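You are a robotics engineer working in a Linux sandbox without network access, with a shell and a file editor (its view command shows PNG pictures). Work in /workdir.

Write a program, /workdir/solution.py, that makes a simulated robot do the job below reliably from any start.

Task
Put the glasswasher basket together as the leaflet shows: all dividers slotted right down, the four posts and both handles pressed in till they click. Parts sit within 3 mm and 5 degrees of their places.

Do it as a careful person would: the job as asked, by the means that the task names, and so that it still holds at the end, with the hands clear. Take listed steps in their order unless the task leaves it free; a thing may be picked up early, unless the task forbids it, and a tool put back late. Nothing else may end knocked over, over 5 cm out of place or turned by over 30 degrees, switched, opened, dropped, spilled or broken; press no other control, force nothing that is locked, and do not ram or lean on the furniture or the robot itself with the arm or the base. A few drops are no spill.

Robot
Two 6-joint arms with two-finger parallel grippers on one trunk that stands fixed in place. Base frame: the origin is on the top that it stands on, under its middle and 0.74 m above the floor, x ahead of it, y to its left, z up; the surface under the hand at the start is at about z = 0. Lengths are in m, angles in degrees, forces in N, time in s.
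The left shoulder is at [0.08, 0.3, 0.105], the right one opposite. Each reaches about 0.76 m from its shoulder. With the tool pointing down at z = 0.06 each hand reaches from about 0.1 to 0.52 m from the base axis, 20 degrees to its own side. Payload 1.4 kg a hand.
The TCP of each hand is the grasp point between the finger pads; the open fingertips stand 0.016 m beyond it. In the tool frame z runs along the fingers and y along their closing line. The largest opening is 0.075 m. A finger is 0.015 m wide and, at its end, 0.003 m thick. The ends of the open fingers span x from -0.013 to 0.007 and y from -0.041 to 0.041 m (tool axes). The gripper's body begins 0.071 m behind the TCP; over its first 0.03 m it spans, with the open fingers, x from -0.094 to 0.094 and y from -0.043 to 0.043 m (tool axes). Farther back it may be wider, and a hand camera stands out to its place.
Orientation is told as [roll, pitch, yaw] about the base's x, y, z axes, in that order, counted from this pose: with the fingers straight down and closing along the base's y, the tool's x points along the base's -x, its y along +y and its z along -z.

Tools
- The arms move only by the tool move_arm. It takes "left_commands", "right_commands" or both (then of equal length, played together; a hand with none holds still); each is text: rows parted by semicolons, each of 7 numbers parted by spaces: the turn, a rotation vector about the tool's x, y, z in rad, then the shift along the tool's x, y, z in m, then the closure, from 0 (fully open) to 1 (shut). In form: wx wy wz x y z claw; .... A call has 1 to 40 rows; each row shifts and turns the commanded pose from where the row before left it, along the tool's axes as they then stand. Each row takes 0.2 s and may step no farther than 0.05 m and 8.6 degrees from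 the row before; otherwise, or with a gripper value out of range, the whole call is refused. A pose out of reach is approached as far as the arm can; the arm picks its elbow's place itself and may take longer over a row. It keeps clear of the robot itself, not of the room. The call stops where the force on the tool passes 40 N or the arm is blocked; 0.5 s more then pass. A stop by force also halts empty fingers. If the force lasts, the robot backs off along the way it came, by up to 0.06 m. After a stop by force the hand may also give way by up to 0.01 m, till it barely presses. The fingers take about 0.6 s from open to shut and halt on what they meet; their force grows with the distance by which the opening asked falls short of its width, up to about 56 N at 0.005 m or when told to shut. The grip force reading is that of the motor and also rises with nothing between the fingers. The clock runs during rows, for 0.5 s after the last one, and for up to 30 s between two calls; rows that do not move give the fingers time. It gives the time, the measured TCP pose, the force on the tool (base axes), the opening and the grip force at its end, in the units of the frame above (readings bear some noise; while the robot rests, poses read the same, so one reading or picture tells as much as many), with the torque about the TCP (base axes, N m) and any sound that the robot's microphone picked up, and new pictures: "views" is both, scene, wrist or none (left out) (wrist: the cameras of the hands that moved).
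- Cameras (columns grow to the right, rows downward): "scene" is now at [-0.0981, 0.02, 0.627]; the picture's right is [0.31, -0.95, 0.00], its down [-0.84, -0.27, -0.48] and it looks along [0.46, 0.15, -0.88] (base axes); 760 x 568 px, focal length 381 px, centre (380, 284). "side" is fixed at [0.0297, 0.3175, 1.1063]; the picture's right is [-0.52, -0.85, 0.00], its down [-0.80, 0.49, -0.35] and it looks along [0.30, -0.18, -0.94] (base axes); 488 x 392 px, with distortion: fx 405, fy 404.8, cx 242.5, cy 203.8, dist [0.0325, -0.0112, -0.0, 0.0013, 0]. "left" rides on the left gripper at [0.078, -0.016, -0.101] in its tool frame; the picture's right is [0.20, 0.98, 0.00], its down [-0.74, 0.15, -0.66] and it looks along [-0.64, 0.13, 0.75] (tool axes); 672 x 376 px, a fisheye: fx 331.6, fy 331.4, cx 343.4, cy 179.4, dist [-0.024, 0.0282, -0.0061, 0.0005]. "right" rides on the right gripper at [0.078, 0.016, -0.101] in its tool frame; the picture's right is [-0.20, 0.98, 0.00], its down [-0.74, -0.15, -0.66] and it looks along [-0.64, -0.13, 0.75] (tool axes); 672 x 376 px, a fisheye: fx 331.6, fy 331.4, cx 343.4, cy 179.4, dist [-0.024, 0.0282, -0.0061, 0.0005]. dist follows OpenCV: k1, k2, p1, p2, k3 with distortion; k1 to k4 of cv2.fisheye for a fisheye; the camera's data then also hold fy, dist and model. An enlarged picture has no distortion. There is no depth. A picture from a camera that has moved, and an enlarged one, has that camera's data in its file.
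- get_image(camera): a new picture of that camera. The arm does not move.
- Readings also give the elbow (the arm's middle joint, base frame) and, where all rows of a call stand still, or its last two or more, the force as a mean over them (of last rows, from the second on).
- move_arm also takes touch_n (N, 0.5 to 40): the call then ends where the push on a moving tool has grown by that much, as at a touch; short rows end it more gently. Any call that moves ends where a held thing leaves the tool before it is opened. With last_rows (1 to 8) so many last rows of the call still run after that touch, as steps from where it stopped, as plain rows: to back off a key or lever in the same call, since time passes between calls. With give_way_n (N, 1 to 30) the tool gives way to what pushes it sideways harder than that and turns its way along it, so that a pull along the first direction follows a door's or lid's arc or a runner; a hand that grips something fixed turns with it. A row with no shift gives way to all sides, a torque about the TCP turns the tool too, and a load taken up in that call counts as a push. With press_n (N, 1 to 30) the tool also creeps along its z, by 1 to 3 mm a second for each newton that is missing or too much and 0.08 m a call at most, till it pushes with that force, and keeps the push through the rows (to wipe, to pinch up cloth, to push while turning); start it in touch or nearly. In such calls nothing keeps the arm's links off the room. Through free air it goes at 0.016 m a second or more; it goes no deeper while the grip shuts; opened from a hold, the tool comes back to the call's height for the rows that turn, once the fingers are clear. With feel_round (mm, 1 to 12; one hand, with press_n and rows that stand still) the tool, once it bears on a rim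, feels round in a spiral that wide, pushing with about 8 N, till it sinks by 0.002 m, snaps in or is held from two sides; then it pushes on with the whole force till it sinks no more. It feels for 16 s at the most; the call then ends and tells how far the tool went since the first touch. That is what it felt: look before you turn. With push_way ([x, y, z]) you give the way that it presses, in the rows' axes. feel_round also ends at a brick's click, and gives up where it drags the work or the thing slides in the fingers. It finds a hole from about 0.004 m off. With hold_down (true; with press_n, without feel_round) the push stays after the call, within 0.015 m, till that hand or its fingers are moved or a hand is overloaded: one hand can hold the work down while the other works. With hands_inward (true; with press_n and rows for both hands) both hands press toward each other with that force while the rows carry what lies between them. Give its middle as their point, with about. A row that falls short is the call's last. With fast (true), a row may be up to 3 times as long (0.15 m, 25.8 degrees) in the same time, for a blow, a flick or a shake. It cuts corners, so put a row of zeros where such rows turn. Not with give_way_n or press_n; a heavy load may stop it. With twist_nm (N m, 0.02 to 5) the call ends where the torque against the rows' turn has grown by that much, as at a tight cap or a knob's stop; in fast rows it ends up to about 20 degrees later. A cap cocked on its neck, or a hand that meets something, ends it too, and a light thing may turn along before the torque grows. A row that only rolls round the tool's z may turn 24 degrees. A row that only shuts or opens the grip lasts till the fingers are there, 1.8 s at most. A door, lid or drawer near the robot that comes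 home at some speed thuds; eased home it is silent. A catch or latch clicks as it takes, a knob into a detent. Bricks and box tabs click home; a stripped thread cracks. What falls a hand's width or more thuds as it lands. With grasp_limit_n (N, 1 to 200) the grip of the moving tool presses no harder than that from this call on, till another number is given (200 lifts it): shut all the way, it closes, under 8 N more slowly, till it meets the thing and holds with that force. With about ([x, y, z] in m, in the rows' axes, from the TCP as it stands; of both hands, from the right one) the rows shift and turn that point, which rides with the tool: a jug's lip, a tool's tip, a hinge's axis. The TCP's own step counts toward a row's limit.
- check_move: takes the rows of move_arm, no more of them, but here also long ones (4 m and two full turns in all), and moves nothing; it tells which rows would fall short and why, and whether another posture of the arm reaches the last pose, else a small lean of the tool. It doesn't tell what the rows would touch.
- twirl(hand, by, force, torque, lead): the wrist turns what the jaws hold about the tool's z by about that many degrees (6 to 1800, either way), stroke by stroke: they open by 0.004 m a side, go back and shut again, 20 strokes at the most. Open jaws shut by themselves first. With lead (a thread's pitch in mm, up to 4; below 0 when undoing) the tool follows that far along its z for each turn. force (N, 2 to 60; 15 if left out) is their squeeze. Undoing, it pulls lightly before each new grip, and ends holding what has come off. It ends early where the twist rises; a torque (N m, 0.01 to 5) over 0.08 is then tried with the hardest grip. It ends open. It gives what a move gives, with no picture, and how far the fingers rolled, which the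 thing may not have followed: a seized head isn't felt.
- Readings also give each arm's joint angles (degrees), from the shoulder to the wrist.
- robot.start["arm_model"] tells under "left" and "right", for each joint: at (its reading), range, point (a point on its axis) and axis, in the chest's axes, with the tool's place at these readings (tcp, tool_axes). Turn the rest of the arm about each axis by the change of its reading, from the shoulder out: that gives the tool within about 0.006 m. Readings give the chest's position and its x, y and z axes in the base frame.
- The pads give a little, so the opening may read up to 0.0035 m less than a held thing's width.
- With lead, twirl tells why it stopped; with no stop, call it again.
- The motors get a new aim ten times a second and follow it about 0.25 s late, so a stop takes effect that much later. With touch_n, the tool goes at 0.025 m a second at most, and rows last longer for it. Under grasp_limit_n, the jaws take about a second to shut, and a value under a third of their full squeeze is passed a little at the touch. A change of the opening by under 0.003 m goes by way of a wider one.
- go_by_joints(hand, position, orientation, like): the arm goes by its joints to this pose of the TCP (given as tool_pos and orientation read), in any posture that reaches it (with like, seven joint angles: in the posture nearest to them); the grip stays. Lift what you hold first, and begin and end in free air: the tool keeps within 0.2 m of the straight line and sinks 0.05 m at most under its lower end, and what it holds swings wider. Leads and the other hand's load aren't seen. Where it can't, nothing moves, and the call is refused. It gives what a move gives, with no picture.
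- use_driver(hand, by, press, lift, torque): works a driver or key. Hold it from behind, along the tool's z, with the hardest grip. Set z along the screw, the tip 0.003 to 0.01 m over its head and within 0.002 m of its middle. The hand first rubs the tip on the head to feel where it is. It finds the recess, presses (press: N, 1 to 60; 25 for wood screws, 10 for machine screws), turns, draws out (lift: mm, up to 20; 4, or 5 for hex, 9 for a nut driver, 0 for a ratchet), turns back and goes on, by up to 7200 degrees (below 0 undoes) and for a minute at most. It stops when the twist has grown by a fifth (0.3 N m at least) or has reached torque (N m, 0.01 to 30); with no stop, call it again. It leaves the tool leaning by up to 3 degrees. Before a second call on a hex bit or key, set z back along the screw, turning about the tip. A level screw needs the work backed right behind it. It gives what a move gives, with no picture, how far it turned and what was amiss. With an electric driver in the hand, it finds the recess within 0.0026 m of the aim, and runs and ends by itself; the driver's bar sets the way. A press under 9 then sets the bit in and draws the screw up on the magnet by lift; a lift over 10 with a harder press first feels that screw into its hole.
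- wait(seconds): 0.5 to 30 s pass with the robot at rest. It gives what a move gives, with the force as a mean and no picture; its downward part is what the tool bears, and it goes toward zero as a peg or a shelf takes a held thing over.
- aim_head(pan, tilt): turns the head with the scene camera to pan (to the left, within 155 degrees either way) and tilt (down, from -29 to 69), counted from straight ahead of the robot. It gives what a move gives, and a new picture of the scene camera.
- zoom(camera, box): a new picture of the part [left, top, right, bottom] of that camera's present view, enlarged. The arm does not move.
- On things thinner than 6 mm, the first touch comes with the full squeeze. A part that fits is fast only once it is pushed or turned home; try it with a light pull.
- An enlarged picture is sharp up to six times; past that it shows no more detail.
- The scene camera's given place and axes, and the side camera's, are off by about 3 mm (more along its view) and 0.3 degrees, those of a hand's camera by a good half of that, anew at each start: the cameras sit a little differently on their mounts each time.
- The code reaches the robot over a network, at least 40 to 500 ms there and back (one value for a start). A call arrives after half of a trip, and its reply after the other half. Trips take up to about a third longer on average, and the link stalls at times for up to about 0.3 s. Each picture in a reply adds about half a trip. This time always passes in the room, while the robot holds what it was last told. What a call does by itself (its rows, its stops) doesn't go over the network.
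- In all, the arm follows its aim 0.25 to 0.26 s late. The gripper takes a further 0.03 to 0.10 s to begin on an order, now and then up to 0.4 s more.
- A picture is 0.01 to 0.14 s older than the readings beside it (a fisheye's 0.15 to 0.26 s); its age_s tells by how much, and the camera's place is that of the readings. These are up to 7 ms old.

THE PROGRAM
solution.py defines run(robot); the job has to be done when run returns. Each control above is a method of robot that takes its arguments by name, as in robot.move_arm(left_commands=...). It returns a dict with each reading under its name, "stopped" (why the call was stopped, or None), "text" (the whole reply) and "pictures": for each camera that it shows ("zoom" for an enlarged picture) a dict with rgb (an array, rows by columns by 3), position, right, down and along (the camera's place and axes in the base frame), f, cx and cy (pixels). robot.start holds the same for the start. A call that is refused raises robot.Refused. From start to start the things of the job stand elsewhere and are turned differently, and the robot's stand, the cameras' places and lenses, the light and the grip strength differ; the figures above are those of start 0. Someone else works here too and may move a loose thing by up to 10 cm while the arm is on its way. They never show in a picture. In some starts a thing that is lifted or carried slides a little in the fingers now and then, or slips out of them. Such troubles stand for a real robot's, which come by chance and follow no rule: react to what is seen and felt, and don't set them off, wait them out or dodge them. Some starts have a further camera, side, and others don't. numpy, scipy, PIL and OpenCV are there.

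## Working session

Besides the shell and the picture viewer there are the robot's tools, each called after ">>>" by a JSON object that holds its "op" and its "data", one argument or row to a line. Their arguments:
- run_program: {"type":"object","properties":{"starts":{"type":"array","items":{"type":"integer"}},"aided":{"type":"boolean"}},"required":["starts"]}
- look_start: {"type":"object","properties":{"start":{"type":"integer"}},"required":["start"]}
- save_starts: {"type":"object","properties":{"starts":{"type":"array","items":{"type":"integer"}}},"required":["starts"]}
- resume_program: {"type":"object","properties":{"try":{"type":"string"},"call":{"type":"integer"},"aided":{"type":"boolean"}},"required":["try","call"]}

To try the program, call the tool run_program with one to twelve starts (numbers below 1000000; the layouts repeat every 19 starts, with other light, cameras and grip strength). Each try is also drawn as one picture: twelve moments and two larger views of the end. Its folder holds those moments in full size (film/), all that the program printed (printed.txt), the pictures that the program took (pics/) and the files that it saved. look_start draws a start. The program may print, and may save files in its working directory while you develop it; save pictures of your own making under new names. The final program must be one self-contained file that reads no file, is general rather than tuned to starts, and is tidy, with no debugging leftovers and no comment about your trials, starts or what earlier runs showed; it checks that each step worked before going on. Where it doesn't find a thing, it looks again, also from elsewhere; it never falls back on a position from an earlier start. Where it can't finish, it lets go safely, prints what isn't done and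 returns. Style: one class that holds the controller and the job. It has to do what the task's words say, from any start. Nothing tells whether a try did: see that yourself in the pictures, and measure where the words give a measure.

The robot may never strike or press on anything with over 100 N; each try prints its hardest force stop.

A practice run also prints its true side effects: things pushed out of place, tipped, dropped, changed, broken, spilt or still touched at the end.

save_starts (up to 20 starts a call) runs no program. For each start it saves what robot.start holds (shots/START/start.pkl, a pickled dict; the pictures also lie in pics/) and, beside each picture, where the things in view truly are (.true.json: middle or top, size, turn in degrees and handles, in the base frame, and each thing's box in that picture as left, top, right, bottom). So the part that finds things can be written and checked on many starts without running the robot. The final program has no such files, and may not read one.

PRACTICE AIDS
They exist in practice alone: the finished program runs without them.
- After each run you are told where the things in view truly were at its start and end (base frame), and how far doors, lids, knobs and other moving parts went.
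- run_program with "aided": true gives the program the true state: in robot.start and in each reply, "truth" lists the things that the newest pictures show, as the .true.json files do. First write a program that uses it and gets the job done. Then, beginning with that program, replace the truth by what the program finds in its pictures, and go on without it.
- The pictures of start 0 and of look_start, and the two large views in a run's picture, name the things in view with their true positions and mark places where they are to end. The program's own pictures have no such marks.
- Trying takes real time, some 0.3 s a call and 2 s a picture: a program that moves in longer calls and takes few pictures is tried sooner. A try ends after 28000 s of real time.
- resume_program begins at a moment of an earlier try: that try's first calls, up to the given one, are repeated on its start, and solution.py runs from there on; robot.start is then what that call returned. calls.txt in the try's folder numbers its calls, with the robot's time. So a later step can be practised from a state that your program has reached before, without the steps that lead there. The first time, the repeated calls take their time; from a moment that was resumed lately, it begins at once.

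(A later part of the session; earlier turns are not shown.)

>>> {"op": "run_program", "data": {
  "starts": [716551,312369,18227,912347,271771,510129,349922,159657,166570,4115,8520,770742]
}}

```text
start 716551: the program ran to its end; ended at 852 s after 498 calls; force stops 0; side effects: none; picture: runs/024_start716551/film.png
truly, at the start (base frame, m): glasswasher basket middle [0.299, 0.049, 0.036], turned -91.0 degrees; long divider middle [0.321, 0.374, 0.034], turned -1.0 degrees; long divider middle [0.32, 0.324, 0.034], turned -1.0 degrees; cross divider middle [0.276, -0.214, 0.034], turned -91.0 degrees; cross divider middle [0.275, -0.259, 0.034], turned -91.0 degrees; cross divider middle [0.274, -0.304, 0.034], turned -91.0 degrees; cross divider middle [0.273, -0.349, 0.034], turned -91.0 degrees; stacking post middle [0.459, -0.218, 0.052], turned -91.0 degrees; stacking post middle [0.458, -0.263, 0.052], turned -91.0 degrees; stacking post middle [0.457, -0.308, 0.052], turned -91.0 degrees; stacking post middle [0.456, -0.353, 0.052], turned -91.0 degrees; basket handle middle [0.237, 0.445, 0.039], turned -91.0 degrees; basket handle middle [0.407, 0.443, 0.039], turned -91.0 degrees; basket post pan middle [0.318, -0.282, 0.012], turned -91.0 degrees; basket handle pan middle [0.321, 0.389, 0.012], turned -91.0 degrees; glasswasher basket leaflet middle [0.575, 0.05, 0.133], turned -90.0 degrees
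truly, at the end (base frame, m): glasswasher basket middle [0.299, 0.048, 0.036], turned -91.0 degrees; long divider middle [0.342, 0.048, 0.036], turned -91.0 degrees; long divider middle [0.257, 0.049, 0.036], turned -91.0 degrees; cross divider middle [0.299, 0.082, 0.036], turned -91.0 degrees; cross divider middle [0.301, 0.149, 0.036], turned -91.0 degrees; cross divider middle [0.298, -0.053, 0.036], turned -91.0 degrees; cross divider middle [0.298, 0.015, 0.036], turned -91.0 degrees; stacking post middle [0.165, -0.124, 0.102], turned -91.0 degrees; stacking post middle [0.169, 0.224, 0.102], turned -77.0 degrees; stacking post middle [0.428, -0.127, 0.102], turned -91.0 degrees; stacking post middle [0.432, 0.221, 0.102], turned -45.0 degrees; basket handle middle [0.297, -0.129, 0.089], turned -91.0 degrees; basket handle middle [0.301, 0.225, 0.089], turned -91.0 degrees; basket post pan middle [0.317, -0.282, 0.012], turned -91.0 degrees; basket handle pan middle [0.321, 0.387, 0.012], turned -91.0 degrees
seated 12

start 312369: the program ran to its end; ended at 798 s after 436 calls; force stops 0; side effects: none; picture: runs/024_start312369/film.png
truly, at the start (base frame, m): glasswasher basket middle [0.328, 0.215, 0.036], turned -87.0 degrees; long divider middle [0.353, 0.545, 0.034], turned 7.0 degrees; long divider middle [0.359, 0.495, 0.034], turned 7.0 degrees; cross divider middle [0.309, -0.063, 0.034], turned -91.0 degrees; cross divider middle [0.308, -0.108, 0.034], turned -91.0 degrees; cross divider middle [0.308, -0.153, 0.034], turned -91.0 degrees; cross divider middle [0.307, -0.198, 0.034], turned -91.0 degrees; stacking post middle [0.492, -0.065, 0.052], turned -91.0 degrees; stacking post middle [0.491, -0.11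, 0.052], turned -91.0 degrees; stacking post middle [0.491, -0.155, 0.052], turned -91.0 degrees; stacking post middle [0.49, -0.2, 0.052], turned -91.0 degrees; basket handle middle [0.26, 0.605, 0.039], turned -83.0 degrees; basket handle middle [0.429, 0.624, 0.039], turned -83.0 degrees; basket post pan middle [0.351, -0.131, 0.012], turned -91.0 degrees; glasswasher basket leaflet middle [0.616, 0.209, 0.133], turned -88.0 degrees; basket handle pan middle [0.351, 0.56, 0.012], turned -83.0 degrees
truly, at the end (base frame, m): glasswasher basket middle [0.328, 0.215, 0.036], turned -87.0 degrees; long divider middle [0.37, 0.217, 0.036], turned -87.0 degrees; long divider middle [0.286, 0.212, 0.036], turned -87.0 degrees; cross divider middle [0.33, 0.181, 0.036], turned -87.0 degrees; cross divider middle [0.326, 0.248, 0.036], turned -87.0 degrees; cross divider middle [0.323, 0.316, 0.036], turned -87.0 degrees; cross divider middle [0.333, 0.114, 0.036], turned -87.0 degrees; stacking post middle [0.187, 0.381, 0.102], turned 4.0 degrees; stacking post middle [0.449, 0.396, 0.102], turned 3.0 degrees; stacking post middle [0.206, 0.034, 0.102], turned -86.0 degrees; stacking post middle [0.469, 0.048, 0.102], turned -148.0 degrees; basket handle middle [0.318, 0.391, 0.089], turned -87.0 degrees; basket handle middle [0.337, 0.038, 0.089], turned -87.0 degrees; basket post pan middle [0.351, -0.131, 0.012], turned -91.0 degrees
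seated 12

start 18227: the program ran to its end; ended at 695 s after 444 calls; force stops 0; side effects: none; picture: runs/024_start18227/film.png
truly, at the start (base frame, m): glasswasher basket middle [0.312, 0.005, 0.036], turned -84.0 degrees; long divider middle [0.39, 0.341, 0.034], turned -1.0 degrees; long divider middle [0.389, 0.291, 0.034], turned -1.0 degrees; cross divider middle [0.331, -0.278, 0.034], turned -91.0 degrees; cross divider middle [0.33, -0.323, 0.034], turned -91.0 degrees; cross divider middle [0.329, -0.368, 0.034], turned -91.0 degrees; cross divider middle [0.328, -0.413, 0.034], turned -91.0 degrees; stacking post middle [0.514, -0.282, 0.052], turned -91.0 degrees; stacking post middle [0.513, -0.327, 0.052], turned -91.0 degrees; stacking post middle [0.512, -0.372, 0.052], turned -91.0 degrees; stacking post middle [0.511, -0.417, 0.052], turned -91.0 degrees; basket handle middle [0.306, 0.412, 0.039], turned -91.0 degrees; basket handle middle [0.476, 0.409, 0.039], turned -91.0 degrees; basket handle pan middle [0.39, 0.356, 0.012], turned -91.0 degrees; basket post pan middle [0.372, -0.346, 0.012], turned -91.0 degrees; glasswasher basket leaflet middle [0.613, 0.014, 0.133], turned -89.0 degrees
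truly, at the end (base frame, m): glasswasher basket middle [0.311, 0.004, 0.036], turned -84.0 degrees; long divider middle [0.27, 0.0, 0.036], turned -84.0 degrees; long divider middle [0.354, 0.009, 0.036], turned -84.0 degrees; cross divider middle [0.323, -0.096, 0.036], turned -84.0 degrees; cross divider middle [0.3, 0.105, 0.036], turned -84.0 degrees; cross divider middle [0.309, 0.038, 0.036], turned -84.0 degrees; cross divider middle [0.315, -0.029, 0.036], turned -84.0 degrees; stacking post middle [0.424, 0.191, 0.102], turned 7.0 degrees; stacking post middle [0.461, -0.155, 0.102], turned -84.0 degrees; stacking post middle [0.162, 0.163, 0.102], turned 81.0 degrees; stacking post middle [0.199, -0.183, 0.102], turned -84.0 degrees; basket handle middle [0.33, -0.172, 0.089], turned -84.0 degrees; basket handle middle [0.292, 0.18, 0.089], turned -84.0 degrees; basket handle pan middle [0.39, 0.356, 0.012], turned -91.0 degrees; basket post pan middle [0.372, -0.347, 0.012], turned -91.0 degrees
Trying again: the handle and the basket are not seen as they should be
seated 12

start 912347: the program ran to its end; ended at 822 s after 458 calls; force stops 0; side effects: none; picture: runs/024_start912347/film.png
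truly, at the start (base frame, m): glasswasher basket middle [0.351, 0.009, 0.036], turned -94.0 degrees; long divider middle [0.352, 0.338, 0.034], turned 1.0 degrees; long divider middle [0.352, 0.288, 0.034], turned 1.0 degrees; cross divider middle [0.307, -0.272, 0.034], turned -94.0 degrees; cross divider middle [0.304, -0.317, 0.034], turned -94.0 degrees; cross divider middle [0.302, -0.362, 0.034], turned -94.0 degrees; cross divider middle [0.299, -0.407, 0.034], turned -94.0 degrees; stacking post middle [0.49, -0.284, 0.052], turned -94.0 degrees; stacking post middle [0.487, -0.329, 0.052], turned -94.0 degrees; stacking post middle [0.484, -0.374, 0.052], turned -94.0 degrees; stacking post middle [0.481, -0.419, 0.052], turned -94.0 degrees; basket handle middle [0.266, 0.406, 0.039], turned -89.0 degrees; basket handle middle [0.436, 0.409, 0.039], turned -89.0 degrees; basket handle pan middle [0.351, 0.353, 0.012], turned -89.0 degrees; basket post pan middle [0.346, -0.342, 0.012], turned -94.0 degrees; glasswasher basket leaflet middle [0.627, 0.015, 0.133], turned -91.0 degrees
truly, at the end (base frame, m): glasswasher basket middle [0.35, 0.009, 0.036], turned -94.0 degrees; long divider middle [0.393, 0.006, 0.036], turned -94.0 degrees; long divider middle [0.309, 0.011, 0.036], turned -94.0 degrees; cross divider middle [0.344, -0.092, 0.036], turned -94.0 degrees; cross divider middle [0.348, -0.025, 0.036], turned -94.0 degrees; cross divider middle [0.353, 0.043, 0.036], turned -94.0 degrees; cross divider middle [0.358, 0.11, 0.036], turned -94.0 degrees; stacking post middle [0.493, 0.173, 0.102], turned -62.0 degrees; stacking post middle [0.207, -0.156, 0.102], turned -94.0 degrees; stacking post middle [0.231, 0.191, 0.102], turned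 71.0 degrees; stacking post middle [0.47, -0.174, 0.102], turned -94.0 degrees; basket handle middle [0.338, -0.168, 0.089], turned -94.0 degrees; basket handle middle [0.362, 0.185, 0.089], turned -94.0 degrees; basket post pan middle [0.345, -0.342, 0.012], turned -94.0 degrees; basket handle pan middle [0.351, 0.353, 0.012], turned -89.0 degrees
seated 12

start 271771: the program ran to its end; ended at 949 s after 467 calls; force stops 0; side effects: none; picture: runs/024_start271771/film.png
truly, at the start (base frame, m): glasswasher basket middle [0.286, 0.005, 0.036], turned -91.0 degrees; long divider middle [0.356, 0.348, 0.034], turned -4.0 degrees; long divider middle [0.352, 0.298, 0.034], turned -4.0 degrees; cross divider middle [0.326, -0.274, 0.034], turned -94.0 degrees; cross divider middle [0.323, -0.319, 0.034], turned -94.0 degrees; cross divider middle [0.32, -0.364, 0.034], turned -94.0 degrees; cross divider middle [0.318, -0.409, 0.034], turned -94.0 degrees; stacking post middle [0.509, -0.285, 0.052], turned -94.0 degrees; stacking post middle [0.506, -0.33, 0.052], turned -94.0 degrees; stacking post middle [0.503, -0.375, 0.052], turned -94.0 degrees; stacking post middle [0.5, -0.42, 0.052], turned -94.0 degrees; basket handle middle [0.277, 0.424, 0.039], turned -94.0 degrees; basket handle middle [0.446, 0.411, 0.039], turned -94.0 degrees; basket handle pan middle [0.357, 0.363, 0.012], turned -94.0 degrees; basket post pan middle [0.365, -0.344, 0.012], turned -94.0 degrees; glasswasher basket leaflet middle [0.609, 0.009, 0.133], turned -89.0 degrees
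truly, at the end (base frame, m): glasswasher basket middle [0.285, 0.004, 0.036], turned -91.0 degrees; long divider middle [0.243, 0.005, 0.036], turned -91.0 degrees; long divider middle [0.327, 0.004, 0.036], turned -91.0 degrees; cross divider middle [0.284, -0.097, 0.036], turned -91.0 degrees; cross divider middle [0.285, -0.029, 0.036], turned -91.0 degrees; cross divider middle [0.285, 0.038, 0.036], turned -91.0 degrees; cross divider middle [0.287, 0.106, 0.036], turned -91.0 degrees; stacking post middle [0.42, 0.176, 0.102], turned -31.0 degrees; stacking post middle [0.157, 0.181, 0.102], turned -77.0 degrees; stacking post middle [0.151, -0.167, 0.102], turned 74.0 degrees; stacking post middle [0.414, -0.172, 0.102], turned -91.0 degrees; basket handle middle [0.282, -0.173, 0.089], turned -91.0 degrees; basket handle middle [0.288, 0.181, 0.089], turned -91.0 degrees; basket handle pan middle [0.357, 0.363, 0.012], turned -94.0 degrees; basket post pan middle [0.364, -0.346, 0.012], turned -93.0 degrees
Trying again: the basket is not where it was
Trying again: the basket is not where it was
seated 12

start 510129: the program ran to its end; ended at 795 s after 471 calls; force stops 0; side effects: none; picture: runs/024_start510129/film.png
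truly, at the start (base frame, m): glasswasher basket middle [0.287, 0.052, 0.036], turned -92.0 degrees; long divider middle [0.396, 0.392, 0.034], turned 2.0 degrees; long divider middle [0.398, 0.342, 0.034], turned 2.0 degrees; cross divider middle [0.327, -0.208, 0.034], turned -90.0 degrees; cross divider middle [0.327, -0.253, 0.034], turned -90.0 degrees; cross divider middle [0.327, -0.298, 0.034], turned -90.0 degrees; cross divider middle [0.327, -0.343, 0.034], turned -90.0 degrees; stacking post middle [0.51, -0.208, 0.052], turned -90.0 degrees; stacking post middle [0.51, -0.253, 0.052], turned -90.0 degrees; stacking post middle [0.51, -0.298, 0.052], turned -90.0 degrees; stacking post middle [0.51, -0.343, 0.052], turned -90.0 degrees; basket handle middle [0.309, 0.459, 0.039], turned -88.0 degrees; basket handle middle [0.479, 0.465, 0.039], turned -88.0 degrees; basket post pan middle [0.37, -0.275, 0.012], turned -90.0 degrees; basket handle pan middle [0.395, 0.407, 0.012], turned -88.0 degrees; glasswasher basket leaflet middle [0.624, 0.061, 0.133], turned -88.0 degrees
truly, at the end (base frame, m): glasswasher basket middle [0.286, 0.051, 0.036], turned -92.0 degrees; long divider middle [0.244, 0.052, 0.036], turned -92.0 degrees; long divider middle [0.328, 0.05, 0.036], turned -92.0 degrees; cross divider middle [0.286, 0.085, 0.036], turned -92.0 degrees; cross divider middle [0.284, 0.018, 0.036], turned -92.0 degrees; cross divider middle [0.283, -0.05, 0.036], turned -92.0 degrees; cross divider middle [0.289, 0.152, 0.036], turned -92.0 degrees; stacking post middle [0.15, -0.119, 0.102], turned -47.0 degrees; stacking post middle [0.16, 0.229, 0.102], turned -77.0 degrees; stacking post middle [0.413, -0.126, 0.102], turned -92.0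 degrees; stacking post middle [0.422, 0.222, 0.102], turned -31.0 degrees; basket handle middle [0.291, 0.228, 0.089], turned -91.0 degrees; basket handle middle [0.281, -0.126, 0.089], turned -91.0 degrees; basket post pan middle [0.369, -0.275, 0.012], turned -90.0 degrees; basket handle pan middle [0.395, 0.408, 0.012], turned -88.0 degrees
seated 12

start 349922: the program ran to its end; ended at 704 s after 410 calls; force stops 0; side effects: none; picture: runs/024_start349922/film.png
truly, at the start (base frame, m): glasswasher basket middle [0.317, 0.108, 0.036], turned -84.0 degrees; long divider middle [0.389, 0.446, 0.034], turned 6.0 degrees; long divider middle [0.394, 0.396, 0.034], turned 6.0 degrees; cross divider middle [0.326, -0.179, 0.034], turned -93.0 degrees; cross divider middle [0.324, -0.224, 0.034], turned -93.0 degrees; cross divider middle [0.322, -0.269, 0.034], turned -93.0 degrees; cross divider middle [0.32, -0.313, 0.034], turned -93.0 degrees; stacking post middle [0.509, -0.187, 0.052], turned -93.0 degrees; stacking post middle [0.507, -0.232, 0.052], turned -93.0 degrees; stacking post middle [0.505, -0.277, 0.052], turned -93.0 degrees; stacking post middle [0.503, -0.322, 0.052], turned -93.0 degrees; basket handle middle [0.297, 0.508, 0.039], turned -84.0 degrees; basket handle middle [0.467, 0.524, 0.039], turned -84.0 degrees; basket post pan middle [0.366, -0.248, 0.012], turned -93.0 degrees; basket handle pan middle [0.387, 0.461, 0.012], turned -84.0 degrees; glasswasher basket leaflet middle [0.616, 0.102, 0.133], turned -90.0 degrees
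truly, at the end (base frame, m): glasswasher basket middle [0.317, 0.107, 0.036], turned -84.0 degrees; long divider middle [0.275, 0.103, 0.036], turned -84.0 degrees; long divider middle [0.358, 0.111, 0.036], turned -84.0 degrees; cross divider middle [0.307, 0.208, 0.036], turned -84.0 degrees; cross divider middle [0.313, 0.141, 0.036], turned -84.0 degrees; cross divider middle [0.326, 0.007, 0.036], turned -84.0 degrees; cross divider middle [0.32, 0.074, 0.036], turned -84.0 degrees; stacking post middle [0.43, 0.293, 0.102], turned -84.0 degrees; stacking post middle [0.203, -0.079, 0.102], turned -144.0 degrees; stacking post middle [0.465, -0.053, 0.102], turned -69.0 degrees; stacking post middle [0.169, 0.267, 0.102], turned -10.0 degrees; basket handle middle [0.334, -0.069, 0.089], turned -85.0 degrees; basket handle middle [0.299, 0.283, 0.089], turned -84.0 degrees; basket post pan middle [0.365, -0.248, 0.012], turned -93.0 degrees; basket handle pan middle [0.387, 0.461, 0.012], turned -84.0 degrees
seated 12

start 159657: the program ran to its end; ended at 885 s after 456 calls; force stops 0; side effects: none; picture: runs/024_start159657/film.png
truly, at the start (base frame, m): glasswasher basket middle [0.302, 0.203, 0.036], turned -87.0 degrees; long divider middle [0.386, 0.543, 0.034], turned 10.0 degrees; long divider middle [0.395, 0.494, 0.034], turned 10.0 degrees; cross divider middle [0.318, -0.073, 0.034], turned -94.0 degrees; cross divider middle [0.315, -0.118, 0.034], turned -94.0 degrees; cross divider middle [0.312, -0.163, 0.034], turned -94.0 degrees; cross divider middle [0.309, -0.208, 0.034], turned -94.0 degrees; stacking post middle [0.501, -0.085, 0.052], turned -94.0 degrees; stacking post middle [0.498, -0.13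, 0.052], turned -94.0 degrees; stacking post middle [0.495, -0.175, 0.052], turned -94.0 degrees; stacking post middle [0.492, -0.22, 0.052], turned -94.0 degrees; basket handle middle [0.291, 0.598, 0.039], turned -80.0 degrees; basket handle middle [0.459, 0.626, 0.039], turned -80.0 degrees; basket post pan middle [0.356, -0.143, 0.012], turned -94.0 degrees; glasswasher basket leaflet middle [0.605, 0.2, 0.133], turned -92.0 degrees; basket handle pan middle [0.384, 0.558, 0.012], turned -80.0 degrees
truly, at the end (base frame, m): glasswasher basket middle [0.305, 0.203, 0.036], turned -87.0 degrees; long divider middle [0.347, 0.206, 0.036], turned -87.0 degrees; long divider middle [0.263, 0.201, 0.036], turned -87.0 degrees; cross divider middle [0.302, 0.237, 0.036], turned -87.0 degrees; cross divider middle [0.299, 0.304, 0.036], turned -87.0 degrees; cross divider middle [0.306, 0.169, 0.036], turned -87.0 degrees; cross divider middle [0.31, 0.102, 0.036], turned -87.0 degrees; stacking post middle [0.426, 0.385, 0.102], turned -58.0 degrees; stacking post middle [0.446, 0.037, 0.102], turned -71.0 degrees; stacking post middle [0.163, 0.369, 0.102], turned 4.0 degrees; stacking post middle [0.183, 0.022, 0.102], turned 3.0 degrees; basket handle middle [0.315, 0.026, 0.089], turned -87.0 degrees; basket handle middle [0.294, 0.38, 0.089], turned -86.0 degrees; basket post pan middle [0.356, -0.144, 0.012], turned -94.0 degrees; glasswasher basket leaflet middle [0.605, 0.2, 0.133], turned -92.0 degrees
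seated 12

start 166570: the program ran to its end; ended at 583 s after 375 calls; force stops 0; side effects: none; picture: runs/024_start166570/film.png
truly, at the start (base frame, m): glasswasher basket middle [0.355, 0.132, 0.036], turned -142.0 degrees; long divider middle [0.643, 0.336, 0.034], turned -37.0 degrees; long divider middle [0.613, 0.296, 0.034], turned -37.0 degrees; cross divider middle [0.205, -0.097, 0.034], turned -139.0 degrees; cross divider middle [0.171, -0.126, 0.034], turned -139.0 degrees; cross divider middle [0.136, -0.155, 0.034], turned -139.0 degrees; cross divider middle [0.102, -0.185, 0.034], turned -139.0 degrees; stacking post middle [0.324, -0.236, 0.052], turned -139.0 degrees; stacking post middle [0.289, -0.265, 0.052], turned -139.0 degrees; stacking post middle [0.255, -0.294, 0.052], turned -139.0 degrees; stacking post middle [0.221, -0.324, 0.052], turned -139.0 degrees; basket handle middle [0.617, 0.443, 0.039], turned -127.0 degrees; basket handle middle [0.753, 0.341, 0.039], turned -127.0 degrees; basket post pan middle [0.181, -0.173, 0.012], turned -139.0 degrees; basket handle pan middle [0.652, 0.348, 0.012], turned -127.0 degrees; glasswasher basket leaflet middle [0.586, -0.09, 0.133], turned -134.0 degrees
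truly, at the end (base frame, m): glasswasher basket middle [0.399, 0.435, 0.043], turned -84.0 degrees; long divider middle [0.357, 0.431, 0.041], turned 96.0 degrees; long divider middle [0.44, 0.44, 0.046], turned 96.0 degrees; cross divider middle [0.409, 0.334, 0.043], turned -84.0 degrees; cross divider middle [0.395, 0.469, 0.043], turned -84.0 degrees; cross divider middle [0.388, 0.536, 0.043], turned -84.0 degrees; cross divider middle [0.402, 0.402, 0.043], turned -84.0 degrees; stacking post middle [0.325, -0.235, 0.052], turned -140.0 degrees; stacking post middle [0.29, -0.265, 0.052], turned -140.0 degrees; stacking post middle [0.256, -0.294, 0.052], turned -140.0 degrees; stacking post middle [0.221, -0.323, 0.052], turned -140.0 degrees; basket handle middle [0.378, 0.611, 0.096], turned -84.0 degrees; basket handle middle [0.784, 0.32, 0.035], turned -127.0 degrees; basket post pan middle [0.183, -0.172, 0.012], turned -140.0 degrees
Trying again: the left arm fell short
Trying again: the left arm fell short
Trying again: the basket is not in sight
Trying again: stopped in row 13 (left hand): the arm was blocked; the commanded pose is now the measured one
Trying again: stopped in row 12 (left hand): the arm was blocked; the commanded pose is now the measured one
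Trying again: stopped in row 12 (left hand): the arm was blocked; the commanded pose is now the measured one
Stopped: stopped in row 12 (left hand): the arm was blocked; the commanded pose is now the measured one
Not done: 1 of the handles
Not done: 4 of the posts
seated 7

start 4115: the program ran to its end; ended at 720 s after 443 calls; force stops 0; side effects: none; picture: runs/024_start4115/film.png
truly, at the start (base frame, m): glasswasher basket middle [0.269, 0.034, 0.036], turned 6.0 degrees; long divider middle [0.363, 0.345, 0.034], turned -1.0 degrees; long divider middle [0.362, 0.295, 0.034], turned -1.0 degrees; cross divider middle [0.356, -0.277, 0.034], turned -92.0 degrees; cross divider middle [0.354, -0.322, 0.034], turned -92.0 degrees; cross divider middle [0.352, -0.367, 0.034], turned -92.0 degrees; cross divider middle [0.35, -0.412, 0.034], turned -92.0 degrees; stacking post middle [0.539, -0.285, 0.052], turned -92.0 degrees; stacking post middle [0.537, -0.33, 0.052], turned -92.0 degrees; stacking post middle [0.535, -0.375, 0.052], turned -92.0 degrees; stacking post middle [0.533, -0.42, 0.052], turned -92.0 degrees; basket handle middle [0.279, 0.416, 0.039], turned -91.0 degrees; basket handle middle [0.449, 0.414, 0.039], turned -91.0 degrees; basket handle pan middle [0.363, 0.36, 0.012], turned -91.0 degrees; basket post pan middle [0.396, -0.346, 0.012], turned -92.0 degrees; glasswasher basket leaflet middle [0.624, 0.015, 0.133], turned -91.0 degrees
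truly, at the end (base frame, m): glasswasher basket middle [0.269, 0.033, 0.036], turned 6.0 degrees; long divider middle [0.264, 0.075, 0.036], turned 6.0 degrees; long divider middle [0.273, -0.009, 0.036], turned 6.0 degrees; cross divider middle [0.236, 0.03, 0.036], turned 6.0 degrees; cross divider middle [0.303, 0.036, 0.036], turned 6.0 degrees; cross divider middle [0.37, 0.044, 0.036], turned 6.0 degrees; cross divider middle [0.168, 0.022, 0.036], turned 6.0 degrees; stacking post middle [0.082, 0.145, 0.102], turned -53.0 degrees; stacking post middle [0.11, -0.116, 0.102], turned 36.0 degrees; stacking post middle [0.456, -0.078, 0.102], turned -84.0 degrees; stacking post middle [0.428, 0.183, 0.102], turned -22.0 degrees; basket handle middle [0.093, 0.014, 0.089], turned -174.0 degrees; basket handle middle [0.445, 0.053, 0.089], turned -174.0 degrees; basket handle pan middle [0.363, 0.36, 0.012], turned -91.0 degrees; basket post pan middle [0.395, -0.346, 0.012], turned -93.0 degrees
seated 12

start 8520: the program ran to its end; ended at 882 s after 461 calls; force stops 0; side effects: none; picture: runs/024_start8520/film.png
truly, at the start (base frame, m): glasswasher basket middle [0.288, 0.053, 0.036], turned -90.0 degrees; long divider middle [0.325, 0.398, 0.034], turned 8.0 degrees; long divider middle [0.333, 0.348, 0.034], turned 8.0 degrees; cross divider middle [0.292, -0.212, 0.034], turned -91.0 degrees; cross divider middle [0.291, -0.257, 0.034], turned -91.0 degrees; cross divider middle [0.29, -0.302, 0.034], turned -91.0 degrees; cross divider middle [0.289, -0.347, 0.034], turned -91.0 degrees; stacking post middle [0.475, -0.217, 0.052], turned -91.0 degrees; stacking post middle [0.474, -0.262, 0.052], turned -91.0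 degrees; stacking post middle [0.473, -0.307, 0.052], turned -91.0 degrees; stacking post middle [0.471, -0.352, 0.052], turned -91.0 degrees; basket handle middle [0.231, 0.455, 0.039], turned -82.0 degrees; basket handle middle [0.399, 0.479, 0.039], turned -82.0 degrees; basket post pan middle [0.333, -0.281, 0.012], turned -91.0 degrees; basket handle pan middle [0.323, 0.413, 0.012], turned -82.0 degrees; glasswasher basket leaflet middle [0.575, 0.05, 0.133], turned -90.0 degrees
truly, at the end (base frame, m): glasswasher basket middle [0.287, 0.052, 0.036], turned -90.0 degrees; long divider middle [0.245, 0.052, 0.036], turned -90.0 degrees; long divider middle [0.329, 0.053, 0.036], turned -90.0 degrees; cross divider middle [0.287, 0.019, 0.036], turned -90.0 degrees; cross divider middle [0.287, -0.049, 0.036], turned -90.0 degrees; cross divider middle [0.287, 0.087, 0.036], turned -90.0 degrees; cross divider middle [0.287, 0.153, 0.036], turned -90.0 degrees; stacking post middle [0.157, -0.123, 0.102], turned -166.0 degrees; stacking post middle [0.42, -0.121, 0.102], turned -90.0 degrees; stacking post middle [0.154, 0.225, 0.102], turned -76.0 degrees; stacking post middle [0.417, 0.227, 0.102], turned -49.0 degrees; basket handle middle [0.288, -0.125, 0.089], turned -90.0 degrees; basket handle middle [0.286, 0.229, 0.089], turned -90.0 degrees; basket post pan middle [0.333, -0.281, 0.012], turned -91.0 degrees; basket handle pan middle [0.323, 0.412, 0.012], turned -82.0 degrees
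seated 12

start 770742: the program ran to its end; ended at 701 s after 468 calls; force stops 0; side effects: none; picture: runs/024_start770742/film.png
truly, at the start (base frame, m): glasswasher basket middle [0.346, -0.092, 0.036], turned -90.0 degrees; long divider middle [0.394, 0.245, 0.034], turned -4.0 degrees; long divider middle [0.39, 0.195, 0.034], turned -4.0 degrees; cross divider middle [0.36, -0.374, 0.034], turned -92.0 degrees; cross divider middle [0.359, -0.419, 0.034], turned -92.0 degrees; cross divider middle [0.358, -0.464, 0.034], turned -92.0 degrees; cross divider middle [0.356, -0.509, 0.034], turned -92.0 degrees; stacking post middle [0.543, -0.379, 0.052], turned -92.0 degrees; stacking post middle [0.542, -0.424, 0.052], turned -92.0 degrees; stacking post middle [0.541, -0.469, 0.052], turned -92.0 degrees; stacking post middle [0.539, -0.514, 0.052], turned -92.0 degrees; basket handle middle [0.314, 0.321, 0.039], turned -94.0 degrees; basket handle middle [0.484, 0.308, 0.039], turned -94.0 degrees; basket handle pan middle [0.395, 0.26, 0.012], turned -94.0 degrees; basket post pan middle [0.401, -0.443, 0.012], turned -92.0 degrees; blue tape gun middle [0.264, 0.595, 0.029], turned 5.0 degrees
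truly, at the end (base frame, m): glasswasher basket middle [0.345, -0.092, 0.036], turned -90.0 degrees; long divider middle [0.304, -0.092, 0.036], turned -90.0 degrees; long divider middle [0.388, -0.092, 0.036], turned -90.0 degrees; cross divider middle [0.345, -0.125, 0.036], turned -90.0 degrees; cross divider middle [0.346, 0.01, 0.036], turned -90.0 degrees; cross divider middle [0.345, -0.058, 0.036], turned -90.0 degrees; cross divider middle [0.345, -0.193, 0.036], turned -90.0 degrees; stacking post middle [0.215, 0.083, 0.102], turned 14.0 degrees; stacking post middle [0.213, -0.265, 0.102], turned -46.0 degrees; stacking post middle [0.476, -0.267, 0.102], turned -91.0 degrees; stacking post middle [0.478, 0.081, 0.102], turned -75.0 degrees; basket handle middle [0.346, 0.085, 0.089], turned -90.0 degrees; basket handle middle [0.344, -0.269, 0.089], turned -91.0 degrees; basket handle pan middle [0.395, 0.259, 0.012], turned -94.0 degrees; basket post pan middle [0.401, -0.442, 0.012], turned -92.0 degrees; blue tape gun middle [0.264, 0.595, 0.029], turned 5.0 degrees
seated 12
```

View /workdir/runs/024_start166570/film.png

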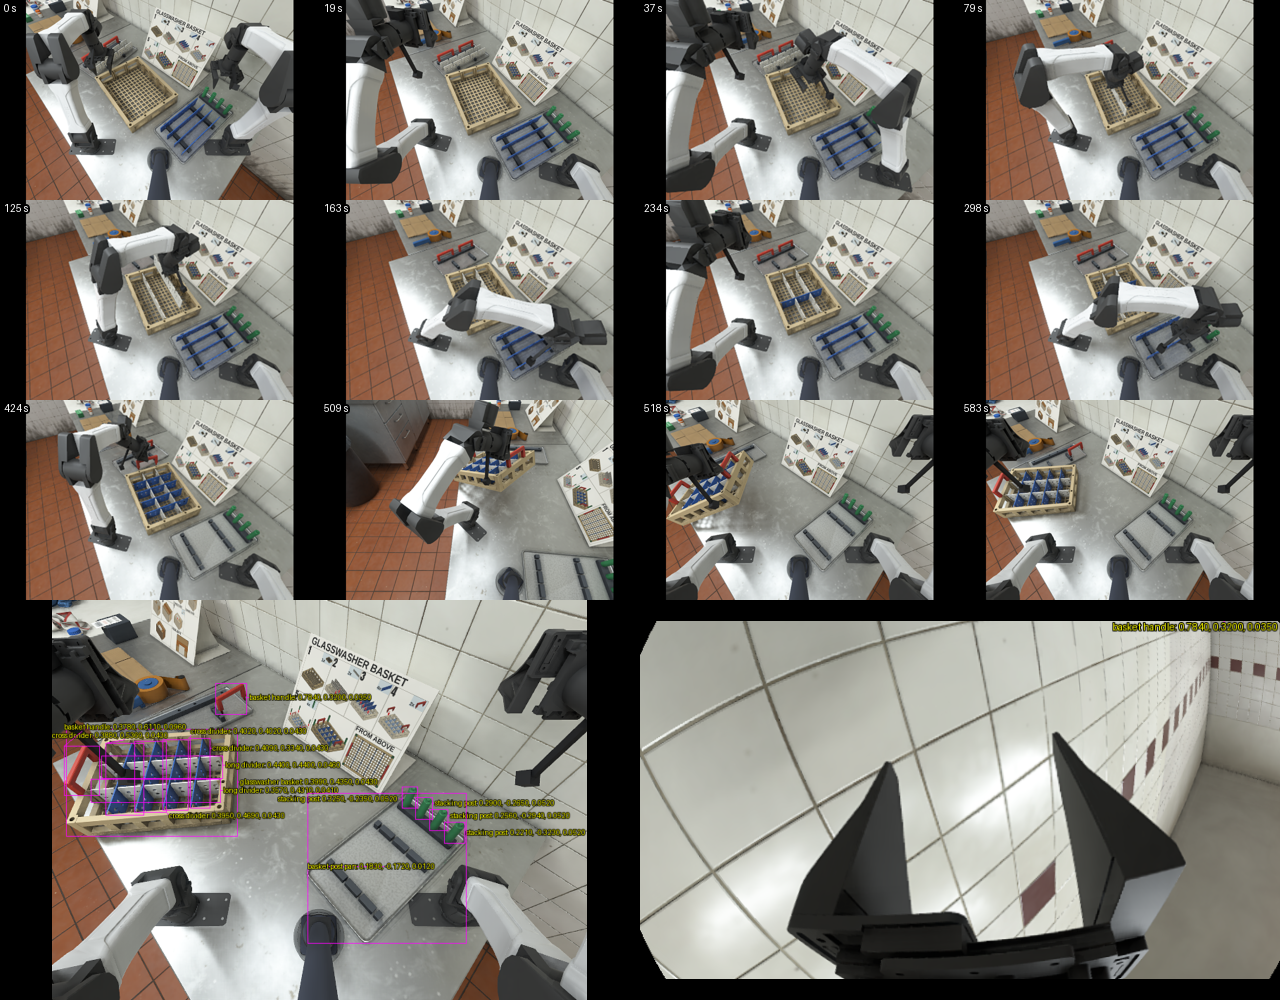

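```bash
cd /workdir; n=$(grep -n "PRINT" runs/024_start166570/log.txt | head -1 | cut -d: -f1); sed -n "$((n-42)),+95p" runs/024_start166570/log.txt | grep -v "^  hand" | cut -c1-250
```

```text
  #75 l t=129 n=13 p [381.9  97.  133.4] lag [-0.33 -3.45  5.29] [-1.21 -0.79 -0.26] F [2.7, -3.0, 1.1] w 0.0025 q [ 42.  18.  84.  71. 126.  77.]  
   fit 27 basket q=0.73 [0.73] [329] [ 0.  0. -0.  0. -0.  0.] cpu 0.03
   fit 28 long d q=0.78 [0.95 0.56 0.84] [153, 86, 261] [-0.   0.1 -0.1  0.3  0.   0.4] [-0.2 -0.   0.1  0.5  2.  -0.9] cpu 0.05
 * align [[2.6, 3.1, 70.0], [2.6, 4.6, 71.1]] lean 1.5
  #78 l t=134 n=15 p [382.2  93.2 133.4] lag [-1.07 -2.91  5.9 ] [-0.85 -0.82 -0.33] F [2.4, -3.4, 0.7] w 0.0025 q [ 42.  17.  85.  69. 126.  78.]  
   fit 29 basket q=0.72 [0.72] [323] [ 0.   0.  -0.  -0.  -0.   0.1] cpu 0.04
   fit 30 long d q=0.83 [0.95 0.68 0.85] [154, 85, 260] [ 0.  -0.  -0.   0.3 -0.1 -0. ] [-0.1 -0.1  0.2  0.4  2.2 -0.8] cpu 0.06
 * align [[-0.2, -1.2, 70.7], [-0.2, -0.2, 70.1]] lean 0.1
  #81 l t=138 n=13 p [380.8  93.3 120.3] lag [ 0.05 -2.55  5.49] [-0.93 -1.06 -0.37] F [2.2, -3.2, 1.5] w 0.0025 q [ 42.  17.  88.  66. 126.  78.]  
   fit 31 basket q=0.74 [0.74] [343] [ 0.  0. -0.  0.  0.  0.] cpu 0.03
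   fit 32 long d q=0.73 [0.98 0.5  0.72] [149, 88, 314] [-0.  -0.  -0.1 -0.4  0.3  0.5] [-0.2 -0.1  0.1  0.3  1.8 -0.9] cpu 0.53
 * align [[-0.7, -0.1, 57.5], [-0.7, 0.6, 56.7]] lean 0.2
slot_down #83 left [  0.  -42.2   6. ]
  #84 l t=140 n=4 p [380.9  93.4 104.7] lag [-0.05 -2.62  3.98] [-0.81 -0.96 -0.45] F [2.2, -1.3, 0.9] w 0.0025 q [ 42.  17.  91.  63. 126.  78.]  
   fit 33 basket q=0.74 [0.74] [356] [ 0.  0. -0.  0. -0.  0.] cpu 0.03
   fit 34 long d q=0.69 [0.99 0.4  0.68] [142, 87, 284] [-0.   0.   0.1 -0.2 -0.   0.2] [-0.2 -0.  -0.  -0.1  1.9 -0.9] cpu 0.50
 * align [[-0.8, 0.0, 42.0], [-0.8, 0.4, 41.0]] lean 0.2
  #87 l t=144 n=9 p [380.4  92.7  85.4] lag [ 0.96 -1.74  1.76] [-0.19 -0.45 -0.33] F [0.9, -1.5, 0.5] w 0.0025 q [ 42.  17.  96.  57. 126.  78.]  
  #88 l t=146 n=7 p [379.9  93.1  66.7] lag [ 1.47 -2.11 -3.73] [ 0.3   0.09 -0.29] F [0.9, -0.1, 1.6] w 0.0025 q [ 42.  17. 100.  52. 126.  78.]  
release #88 left
  #89 l t=148 n=0 p [379.5  93.1  63.3] lag [ 1.88 -2.07 -0.35] [-0.07 -0.35 -0.31] F [-2.3, 2.1, 0.0] w 0.0166 q [ 42.  18. 100.  52. 126.  78.]  
  #90 l t=150 n=4 p [380.5  92.7  92.4] lag [ 0.89 -1.64 10.54] [-0.63 -0.93 -0.21] F [-0.3, 0.6, -2.3] w 0.0166 q [ 42.  17.  94.  60. 126.  78.]  
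park #90 left
  #91 l t=154 n=18 p [293.7 312.7 379.6] lag [0.86 0.46 3.79] [ 0.57 -0.93 -0.42] F [0.0, -1.5, 0.5] w 0.0166 q [ -7. -48. 107.  40.  85.   0.]  
   fit 35 basket q=0.92 [0.92] [656] [ 0.   0.   0.   0.1  0.1 -0. ] cpu 0.04
   fit 36 long d q=0.92 [0.92] [167] [-0.5 -0.  -0.  -0.6 -0.5  0.4] cpu 0.01
 * align inspect long divider 1 [[-0.6, -0.5, 0.4], [-0.6, -0.5, 0.4]]
fetch #92 cross divider 
   fit 37 rack q=0.93 [0.93] [1392] [ 0.3 -0.  -0.   0.1  0.  -0.2] cpu 0.08
  plan left (65,53,35) cost 8.2 [ 107.3  -182.1     3.97] to [-33.8   0.    6. ]  cpu 1.1
  #94 l t=162 n=28 p [ 135.1 -225.6  107.9] lag [-0.67 -2.97 -2.16] [ 0.2  -0.21  0.3 ] F [0.5, 4.8, -0.9] w 0.0273 q [ 86.  39.  61.  49. 111.  31.]  
   fit 38 cross  q=0.87 [0.87] [642] [-0.7  0.7  0.1  4.7  8.2  8.4] cpu 0.28
  #96 l t=164 n=2 p [ 127.9 -232.6   97. ] lag [-0.85 -3.53 -1.88] [-0.43 -0.44  0.11] F [-0.1, 2.2, -0.4] w 0.0273 q [ 87.  40.  60.  48. 112.  32.]  
   fit 39 cross  q=0.84 [0.84] [582] [-0.   0.   0.  -0.1  0.2  0.3] cpu 0.06
  #98 l t=165 n=3 p [ 128.9 -240.3   89.5] lag [  7.2   -7.39 -20.78] [-0.24 -0.6  -0.07] F [0.5, 0.1, 0.9] w 0.0273 q [ 87.  42.  60.  45. 112.  32.]  ['left hand out of reach, approached as far as the arm can: row 2 (row 2: the arm would meet the o
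 * PRINT Trying again: the left arm fell short
recover #98
  #99 l t=168 n=6 p [ 130.1 -241.5  147.6] lag [-1.2  1.2  1.9] [0.63 0.05 0.01] F [-0.8, 6.5, -3.8] w 0.0273 q [ 87.  44.  42.  60. 111.  32.]  
park #99 left
get_in_step #99 left
  #101 l t=175 n=28 p [293.4 311.7 384.1] lag [ 1.16  1.46 -0.71] [ 0.37 -0.28 -0.16] F [1.5, -1.9, 2.1] w 0.0273 q [ -7. -48. 107.  38.  84.   0.]  
park #101 right
   fit 40 basket q=0.93 [0.93] [826] [ 0.   0.  -0.  -0.1 -0.   0.1] cpu 0.05
fetch #102 cross divider 
   fit 41 rack q=0.93 [0.93] [1395] [ 0.3 -0.  -0.   0.1 -0.  -0.3] cpu 0.07
  plan left (-85,53,5) cost 8.6 [ 107.3  -182.08    3.94] to [-33.8   0.    6. ]  cpu 1.0
  #105 l t=186 n=39 p [  42.3 -129.8  119.1] lag [-4.73  1.28 -3.58] [ 0.89  0.67 -0.13] F [0.5, 4.4, -0.9] w 0.0273 q [90. 38. 54. 80. 95. 42.]  
   fit 42 cross  q=0.86 [0.86] [696] [-0.  -0.1 -1.4 -1.2 -0.9 -6.6] cpu 0.07
  #107 l t=188 n=3 p [  37.3 -126.    91.4] lag [-4.37  0.18 -4.05] [ 0.12  0.81 -0.75] F [1.1, -1.8, 1.7] w 0.0273 q [91. 38. 60. 76. 95. 41.]  
  #108 l t=189 n=1 p [  36.2 -127.    86.8] lag [-2.68 -0.21  0.04] [-0.4   0.56 -0.86] F [-0.8, -3.1, 1.7] w 0.0273 q [91. 38. 62. 74. 94. 41.]  
  #109 l t=190 n=1 p [  36.5 -126.9   86.9] lag [-1.7  -0.69  2.76] [-0.8   0.53 -0.69] F [0.0, -4.1, 1.9] w 0.0273 q [91. 38. 62. 74. 94. 41.]  
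  #110 l t=191 n=1 p [  37.  -127.1   86.8] lag [-1.13 -0.91  5.61] [-1.06  0.46 -0.6 ] F [-0.7, -5.0, 1.1] w 0.0273 q [91. 38. 62. 74. 94. 41.]  
   fit 43 cross  q=0.80 [0.8] [543] [ 0.   0.2 -0.1  0.7  0.3 -0. ] cpu 0.06
  #112 l t=193 n=2 p [  38.3 -131.8   68.3] lag [-0.    0.54  1.21] [-0.7   0.17 -0.55] F [-0.2, -4.9, 1.5] w 0.0273 q [91. 38. 66. 69. 94. 40.]  
  #113 l t=194 n=1 p [  38.4 -128.7   60.7] lag [ 1.12 -0.91  4.8 ] [-1.    0.03 -0.38] F [-0.5, -5.2, 1.1] w 0.0273 q [91. 38. 68. 68. 94. 40.]  
  #114 l t=195 n=1 p [  39.3 -128.7   61.1] lag [ 1.09 -1.7   6.63] [-1.18 -0.08 -0.26] F [-1.0, -2.0, -1.7] w 0.0273 q [91. 38. 68. 68. 94. 40.]  
  #115 l t=196 n=1 p [  39.2 -129.    62.7] lag [ 1.44 -2.2   6.98] [-1.   -0.15 -0.11] F [0.6, -4.5, 0.2] w 0.0273 q [91. 38. 68. 68. 94. 40.]  
  #116 l t=198 n=0 p [  38.9 -129.1   62.9] lag [ 1.78 -2.09  6.78] [-1.   -0.15 -0.11] F [-0.1, -1.1, 0.7] w 0.0025 q [91. 38. 68. 68. 94. 40.]  
lift #116 left
  #117 l t=200 n=6 p [  39.7 -130.   111.7] lag [ 1.02 -1.18  2.97] [-0.16 -0.22 -0.12] F [0.1, 3.2, -2.2] w 0.0025 q [91. 38. 56. 78. 94. 40.]  
install #117 left 
  #118 l t=206 n=19 p [271.7 177.7 160.1] lag [ 2.22 -2.41 -2.55] [-0.71 -0.11 -0.22] F [0.1, -1.4, 2.6] w 0.0025 q [ 33.  -3.  99.  77.  90. -19.]  
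   fit 44 basket q=0.90 [0.9] [563] [ 0.   0.   0.  -0.   0.1  0.1] cpu 0.04
enter #119 left [-33.8   0.    6. ]
   fit 45 basket q=0.69 [0.69] [379] [ 0.   0.  -0.  -0.2 -0.1  0. ] cpu 0.04
   fit 46 cross  q=0.89 [0.94 0.9  0.84] [234, 40, 943] [-0.2 -1.   0.1  0.6 -4.6 -4.1] [0.9 0.1 0.2 0.7 1.8 0.8] cpu 0.07
  #122 l t=210 n=11 p [274.9 178.6 131.7] lag [ 1.22 -1.86  1.05] [-1.07 -0.63 -0.11] F [1.7, -1.4, 1.6] w 0.0025 q [ 32.  -2. 104.  72.  89. -20.]  
   fit 47 basket q=0.71 [0.71] [329] [ 0.   0.1 -0.  -0.  -0.1  0.1] cpu 0.04
   fit 48 cross  q=0.91 [0.94 0.97 0.83] [234, 39, 908] [ 0.1 -0.  -0.1 -0.4  0.4  0.1] [0.8 0.2 0.2 0.9 1.6 1.3] cpu 0.08
 * align [[-2.9, 0.2, 76.2], [-2.9, 1.0, 70.3]] lean 1.4
  #125 l t=214 n=12 p [275.7 176.8 127.2] lag [ 1.19 -1.53  1.3 ] [-1.37 -0.9  -0.29] F [2.3, -1.5, 1.0] w 0.0025 q [ 32.  -2. 105.  70.  89. -20.]  
   fit 49 basket q=0.69 [0.69] [318] [0.  0.1 0.  0.  0.  0. ] cpu 0.04
   fit 50 cross  q=0.91 [0.94 0.97 0.83] [233, 39, 902] [-0.1  0.  -0.   0.4  0.5  0.3] [0.8 0.1 0.2 0.6 1.4 1.3] cpu 0.08
 * align [[-0.7, 0.2, 70.9], [-0.7, 1.0, 68.9]] lean 0.5
  #128 l t=218 n=12 p [275.3 177.1 115.2] lag [ 1.65 -2.06 -0.35] [-1.16 -0.54 -0.06] F [1.7, -2.2, 1.6] w 0.0025 q [ 32.  -3. 109.  67.  89. -20.]  
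   fit 51 basket q=0.72 [0.72] [301] [ 0.   0.1 -0.   0.  -0.   0. ] cpu 0.04
   fit 52 cross  q=0.87 [0.95 0.82 0.82] [225, 33, 852] [ 0.  -0.   0.1 -0.  -0.2 -0.1] [0.7 0.1 0.2 0.7 1.7 1.1] cpu 0.07
 * align [[-0.4, 0.2, 58.2], [-0.4, -0.7, 59.6]] lean 0.3
slot_down #130 left [-33.8   0.    6. ]
  #131 l t=220 n=4 p [275.4 177.1  97.7] lag [ 1.59 -2.03 -1.75] [-0.98 -0.28 -0.17] F [0.7, -1.1, 0.9] w 0.0025 q [ 32.  -3. 113.  63.  89. -20.]  
   fit 53 basket q=0.72 [0.72] [301] [ 0.   0.1  0.   0.  -0.  -0. ] cpu 0.05
   fit 54 cross  q=0.90 [0.95 0.96 0.8 ] [191, 27, 802] [-0.   0.  -0.  -0.3  0.1  0.1] [0.8 0.1 0.2 0.4 1.7 1.2] cpu 0.08
```

```bash
cd /workdir && grep -o "out of reach.*" runs/024_start166570/log.txt; n=$(grep -n "^press_home" runs/024_start166570/log.txt | head -1 | cut -d: -f1); sed -n "$((n-3)),+34p" runs/024_start166570/log.txt | grep -v "^  hand" | cut -c1-330
```

```text
out of reach, approached as far as the arm can: row 2 (row 2: the arm would meet the other arm; short by 0.008 m and 0.0 degrees)']
out of reach, approached as far as the arm can: row 1 (row 1: the arm would meet the robot's body; short by 0.004 m and 1.0 degrees)"]
   fit 116 handle q=0.81 [0.93 0.69 0.8 ] [98, 88, 304] [-0.2  0.1 -0.1  0.8  0.8 -1. ] [ 0.4 -0.6 -0.2  3.   1.4  1.9] cpu 0.47
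 * align [[0.9, 0.5, 9.5], [0.9, 0.6, 10.2]] lean 0.6
press_home #269 left [177.  -0.  56.]
  #270 l t=435 n=4 p [489.1 248.9 116.4] lag [-1.17  0.91 -9.15] [-0.15  0.72  0.16] F [0.1, 0.8, 4.3] w 0.0130 q [ -4.  12. 102.  31.  52. -43.]  
  #271 l t=437 n=4 p [488.7 249.7 114.6] lag [ -8.55   2.35 -19.88] [0.5  3.67 0.74] F [-3.7, 0.0, 5.5] w 0.0130 q [ -4.  12. 102.  31.  52. -43.]  ['heard: snap']
  #272 l t=438 n=2 p [488.7 248.7 115.3] lag [-0.75  1.15 -8.04] [-0.11  0.83  0.28] F [-1.0, 0.8, 4.0] w 0.0130 q [ -4.  12. 102.  31.  52. -43.]  
release #272 left
  #273 l t=440 n=0 p [488.4 249.1 115.9] lag [-0.44  0.79 -8.62] [-0.15  0.88  0.21] F [0.5, -0.1, 0.0] w 0.0260 q [ -4.  12. 102.  31.  52. -43.]  
  #274 l t=442 n=4 p [488.3 249.8 140.3] lag [-0.33  0.13  6.99] [-0.11 -0.15  0.1 ] F [-0.4, 0.3, -2.7] w 0.0260 q [ -4.  12.  96.  38.  52. -43.]  
park #274 left
  #275 l t=446 n=16 p [299.8 313.6 380.9] lag [-1.85  1.6  -1.13] [-0.57 -0.09  0.66] F [0.3, 0.4, 1.7] w 0.0260 q [ -8. -47. 107.  39.  83.  -4.]  
   fit 117 basket q=0.94 [0.94] [1424] [ 0.1 -0.1 -0.1  0.2  0.2 -0.3] cpu 0.07
   fit 118 handle q=0.98 [0.98] [111] [-0.3  0.2  0.  -0.2  0.1 -0.6] cpu 0.01
 * align inspect handle 1 [[-0.2, 0.0, -0.4], [-0.2, 0.1, -0.9]]
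fetch #276 handle 
   fit 119 rack q=0.92 [0.92] [374] [-0.  -0.1 -0.4  0.1  2.6 -1.9] cpu 0.03
  plan left (-66,68,65) cost 13.8 [762.51 348.3    5.43] to [-177.    0.   56.]  cpu 0.3
  #278 l t=452 n=21 p [687.8 399.1 115.1] lag [ 0.55  3.07 -3.87] [-0.34 -0.14 -0.53] F [-6.7, -2.0, -1.6] w 0.0303 q [-19.  55.  46.  27.  43. -32.]  
   fit 120 handle q=0.83 [0.83] [234] [ 0.5 -0.3 -0.2  2.7  1.9  0.5] cpu 0.03
  #280 l t=454 n=2 p [688.7 401.  100.5] lag [-0.34  2.26 -8.48] [-0.37 -0.03 -0.64] F [2.0, 0.7, 2.1] w 0.0303 q [-19.  55.  49.  23.  43. -32.]  
  #281 l t=455 n=1 p [688.6 400.9  95.8] lag [-1.09  1.72 -7.91] [-0.37 -0.09 -0.67] F [2.8, -0.1, 0.9] w 0.0303 q [-19.  55.  50.  23.  43. -32.]  
   fit 121 handle q=0.85 [0.85] [243] [-0.   0.1 -0.  -0.4 -0.1 -0. ] cpu 0.03
  #283 l t=457 n=3 p [702.1 392.7  77.1] lag [ 2.46 -4.51 -7.44] [-0.2   0.05 -0.37] F [-7.3, -2.1, 0.2] w 0.0303 q [-18.  59.  47.  21.  43. -32.]  
  #284 l t=458 n=1 p [706.2 384.8  76.6] lag [ 1.65 -1.96 -6.6 ] [-0.27  0.37  0.27] F [-8.6, -1.5, -0.5] w 0.0303 q [-17.  60.  46.  20.  44. -31.]  
  #285 l t=459 n=1 p [706.2 384.9  76.7] lag [ 1.36 -0.66 -6.1 ] [-0.15  0.47  0.49] F [-5.8, -2.5, -0.4] w 0.0303 q [-17.  60.  46.  20.  44. -31.]  
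  #286 l t=460 n=1 p [706.7 386.1  75.8] lag [ 0.57 -0.53 -4.67] [-0.41  0.37  0.3 ] F [-5.1, -1.4, 0.0] w 0.0303 q [-17.  60.  46.  20.  44. -31.]  
  #287 l t=462 n=0 p [706.6 384.7  75.5] lag [ 0.66  0.91 -4.35] [-0.07  0.06  0.2 ] F [-1.7, -0.4, 0.8] w 0.0132 q [-17.  60.  46.  21.  44. -30.]  
lift #287 left
  #288 l t=464 n=6 p [706.3 385.1 121.5] lag [ 0.96  0.56 -5.34] [-0.34  0.57  0.02] F [-7.2, -2.5, -1.9] w 0.0132 q [-17.  60.  35.  30.  44. -30.]  
install #288 left 
  #289 l t=472 n=32 p [180.7  69.5 168.4] lag [-2.94 -1.42  2.83] [-1.46  0.01 -0.66] F [0.2, -0.7, 0.2] w 0.0132 q [ 76. -49. 145.  21. 114.   8.]  
   fit 122 basket q=0.96 [0.96] [987] [ 0.  -0.1 -0.  -0.  -0.1 -0.5] cpu 0.07
```

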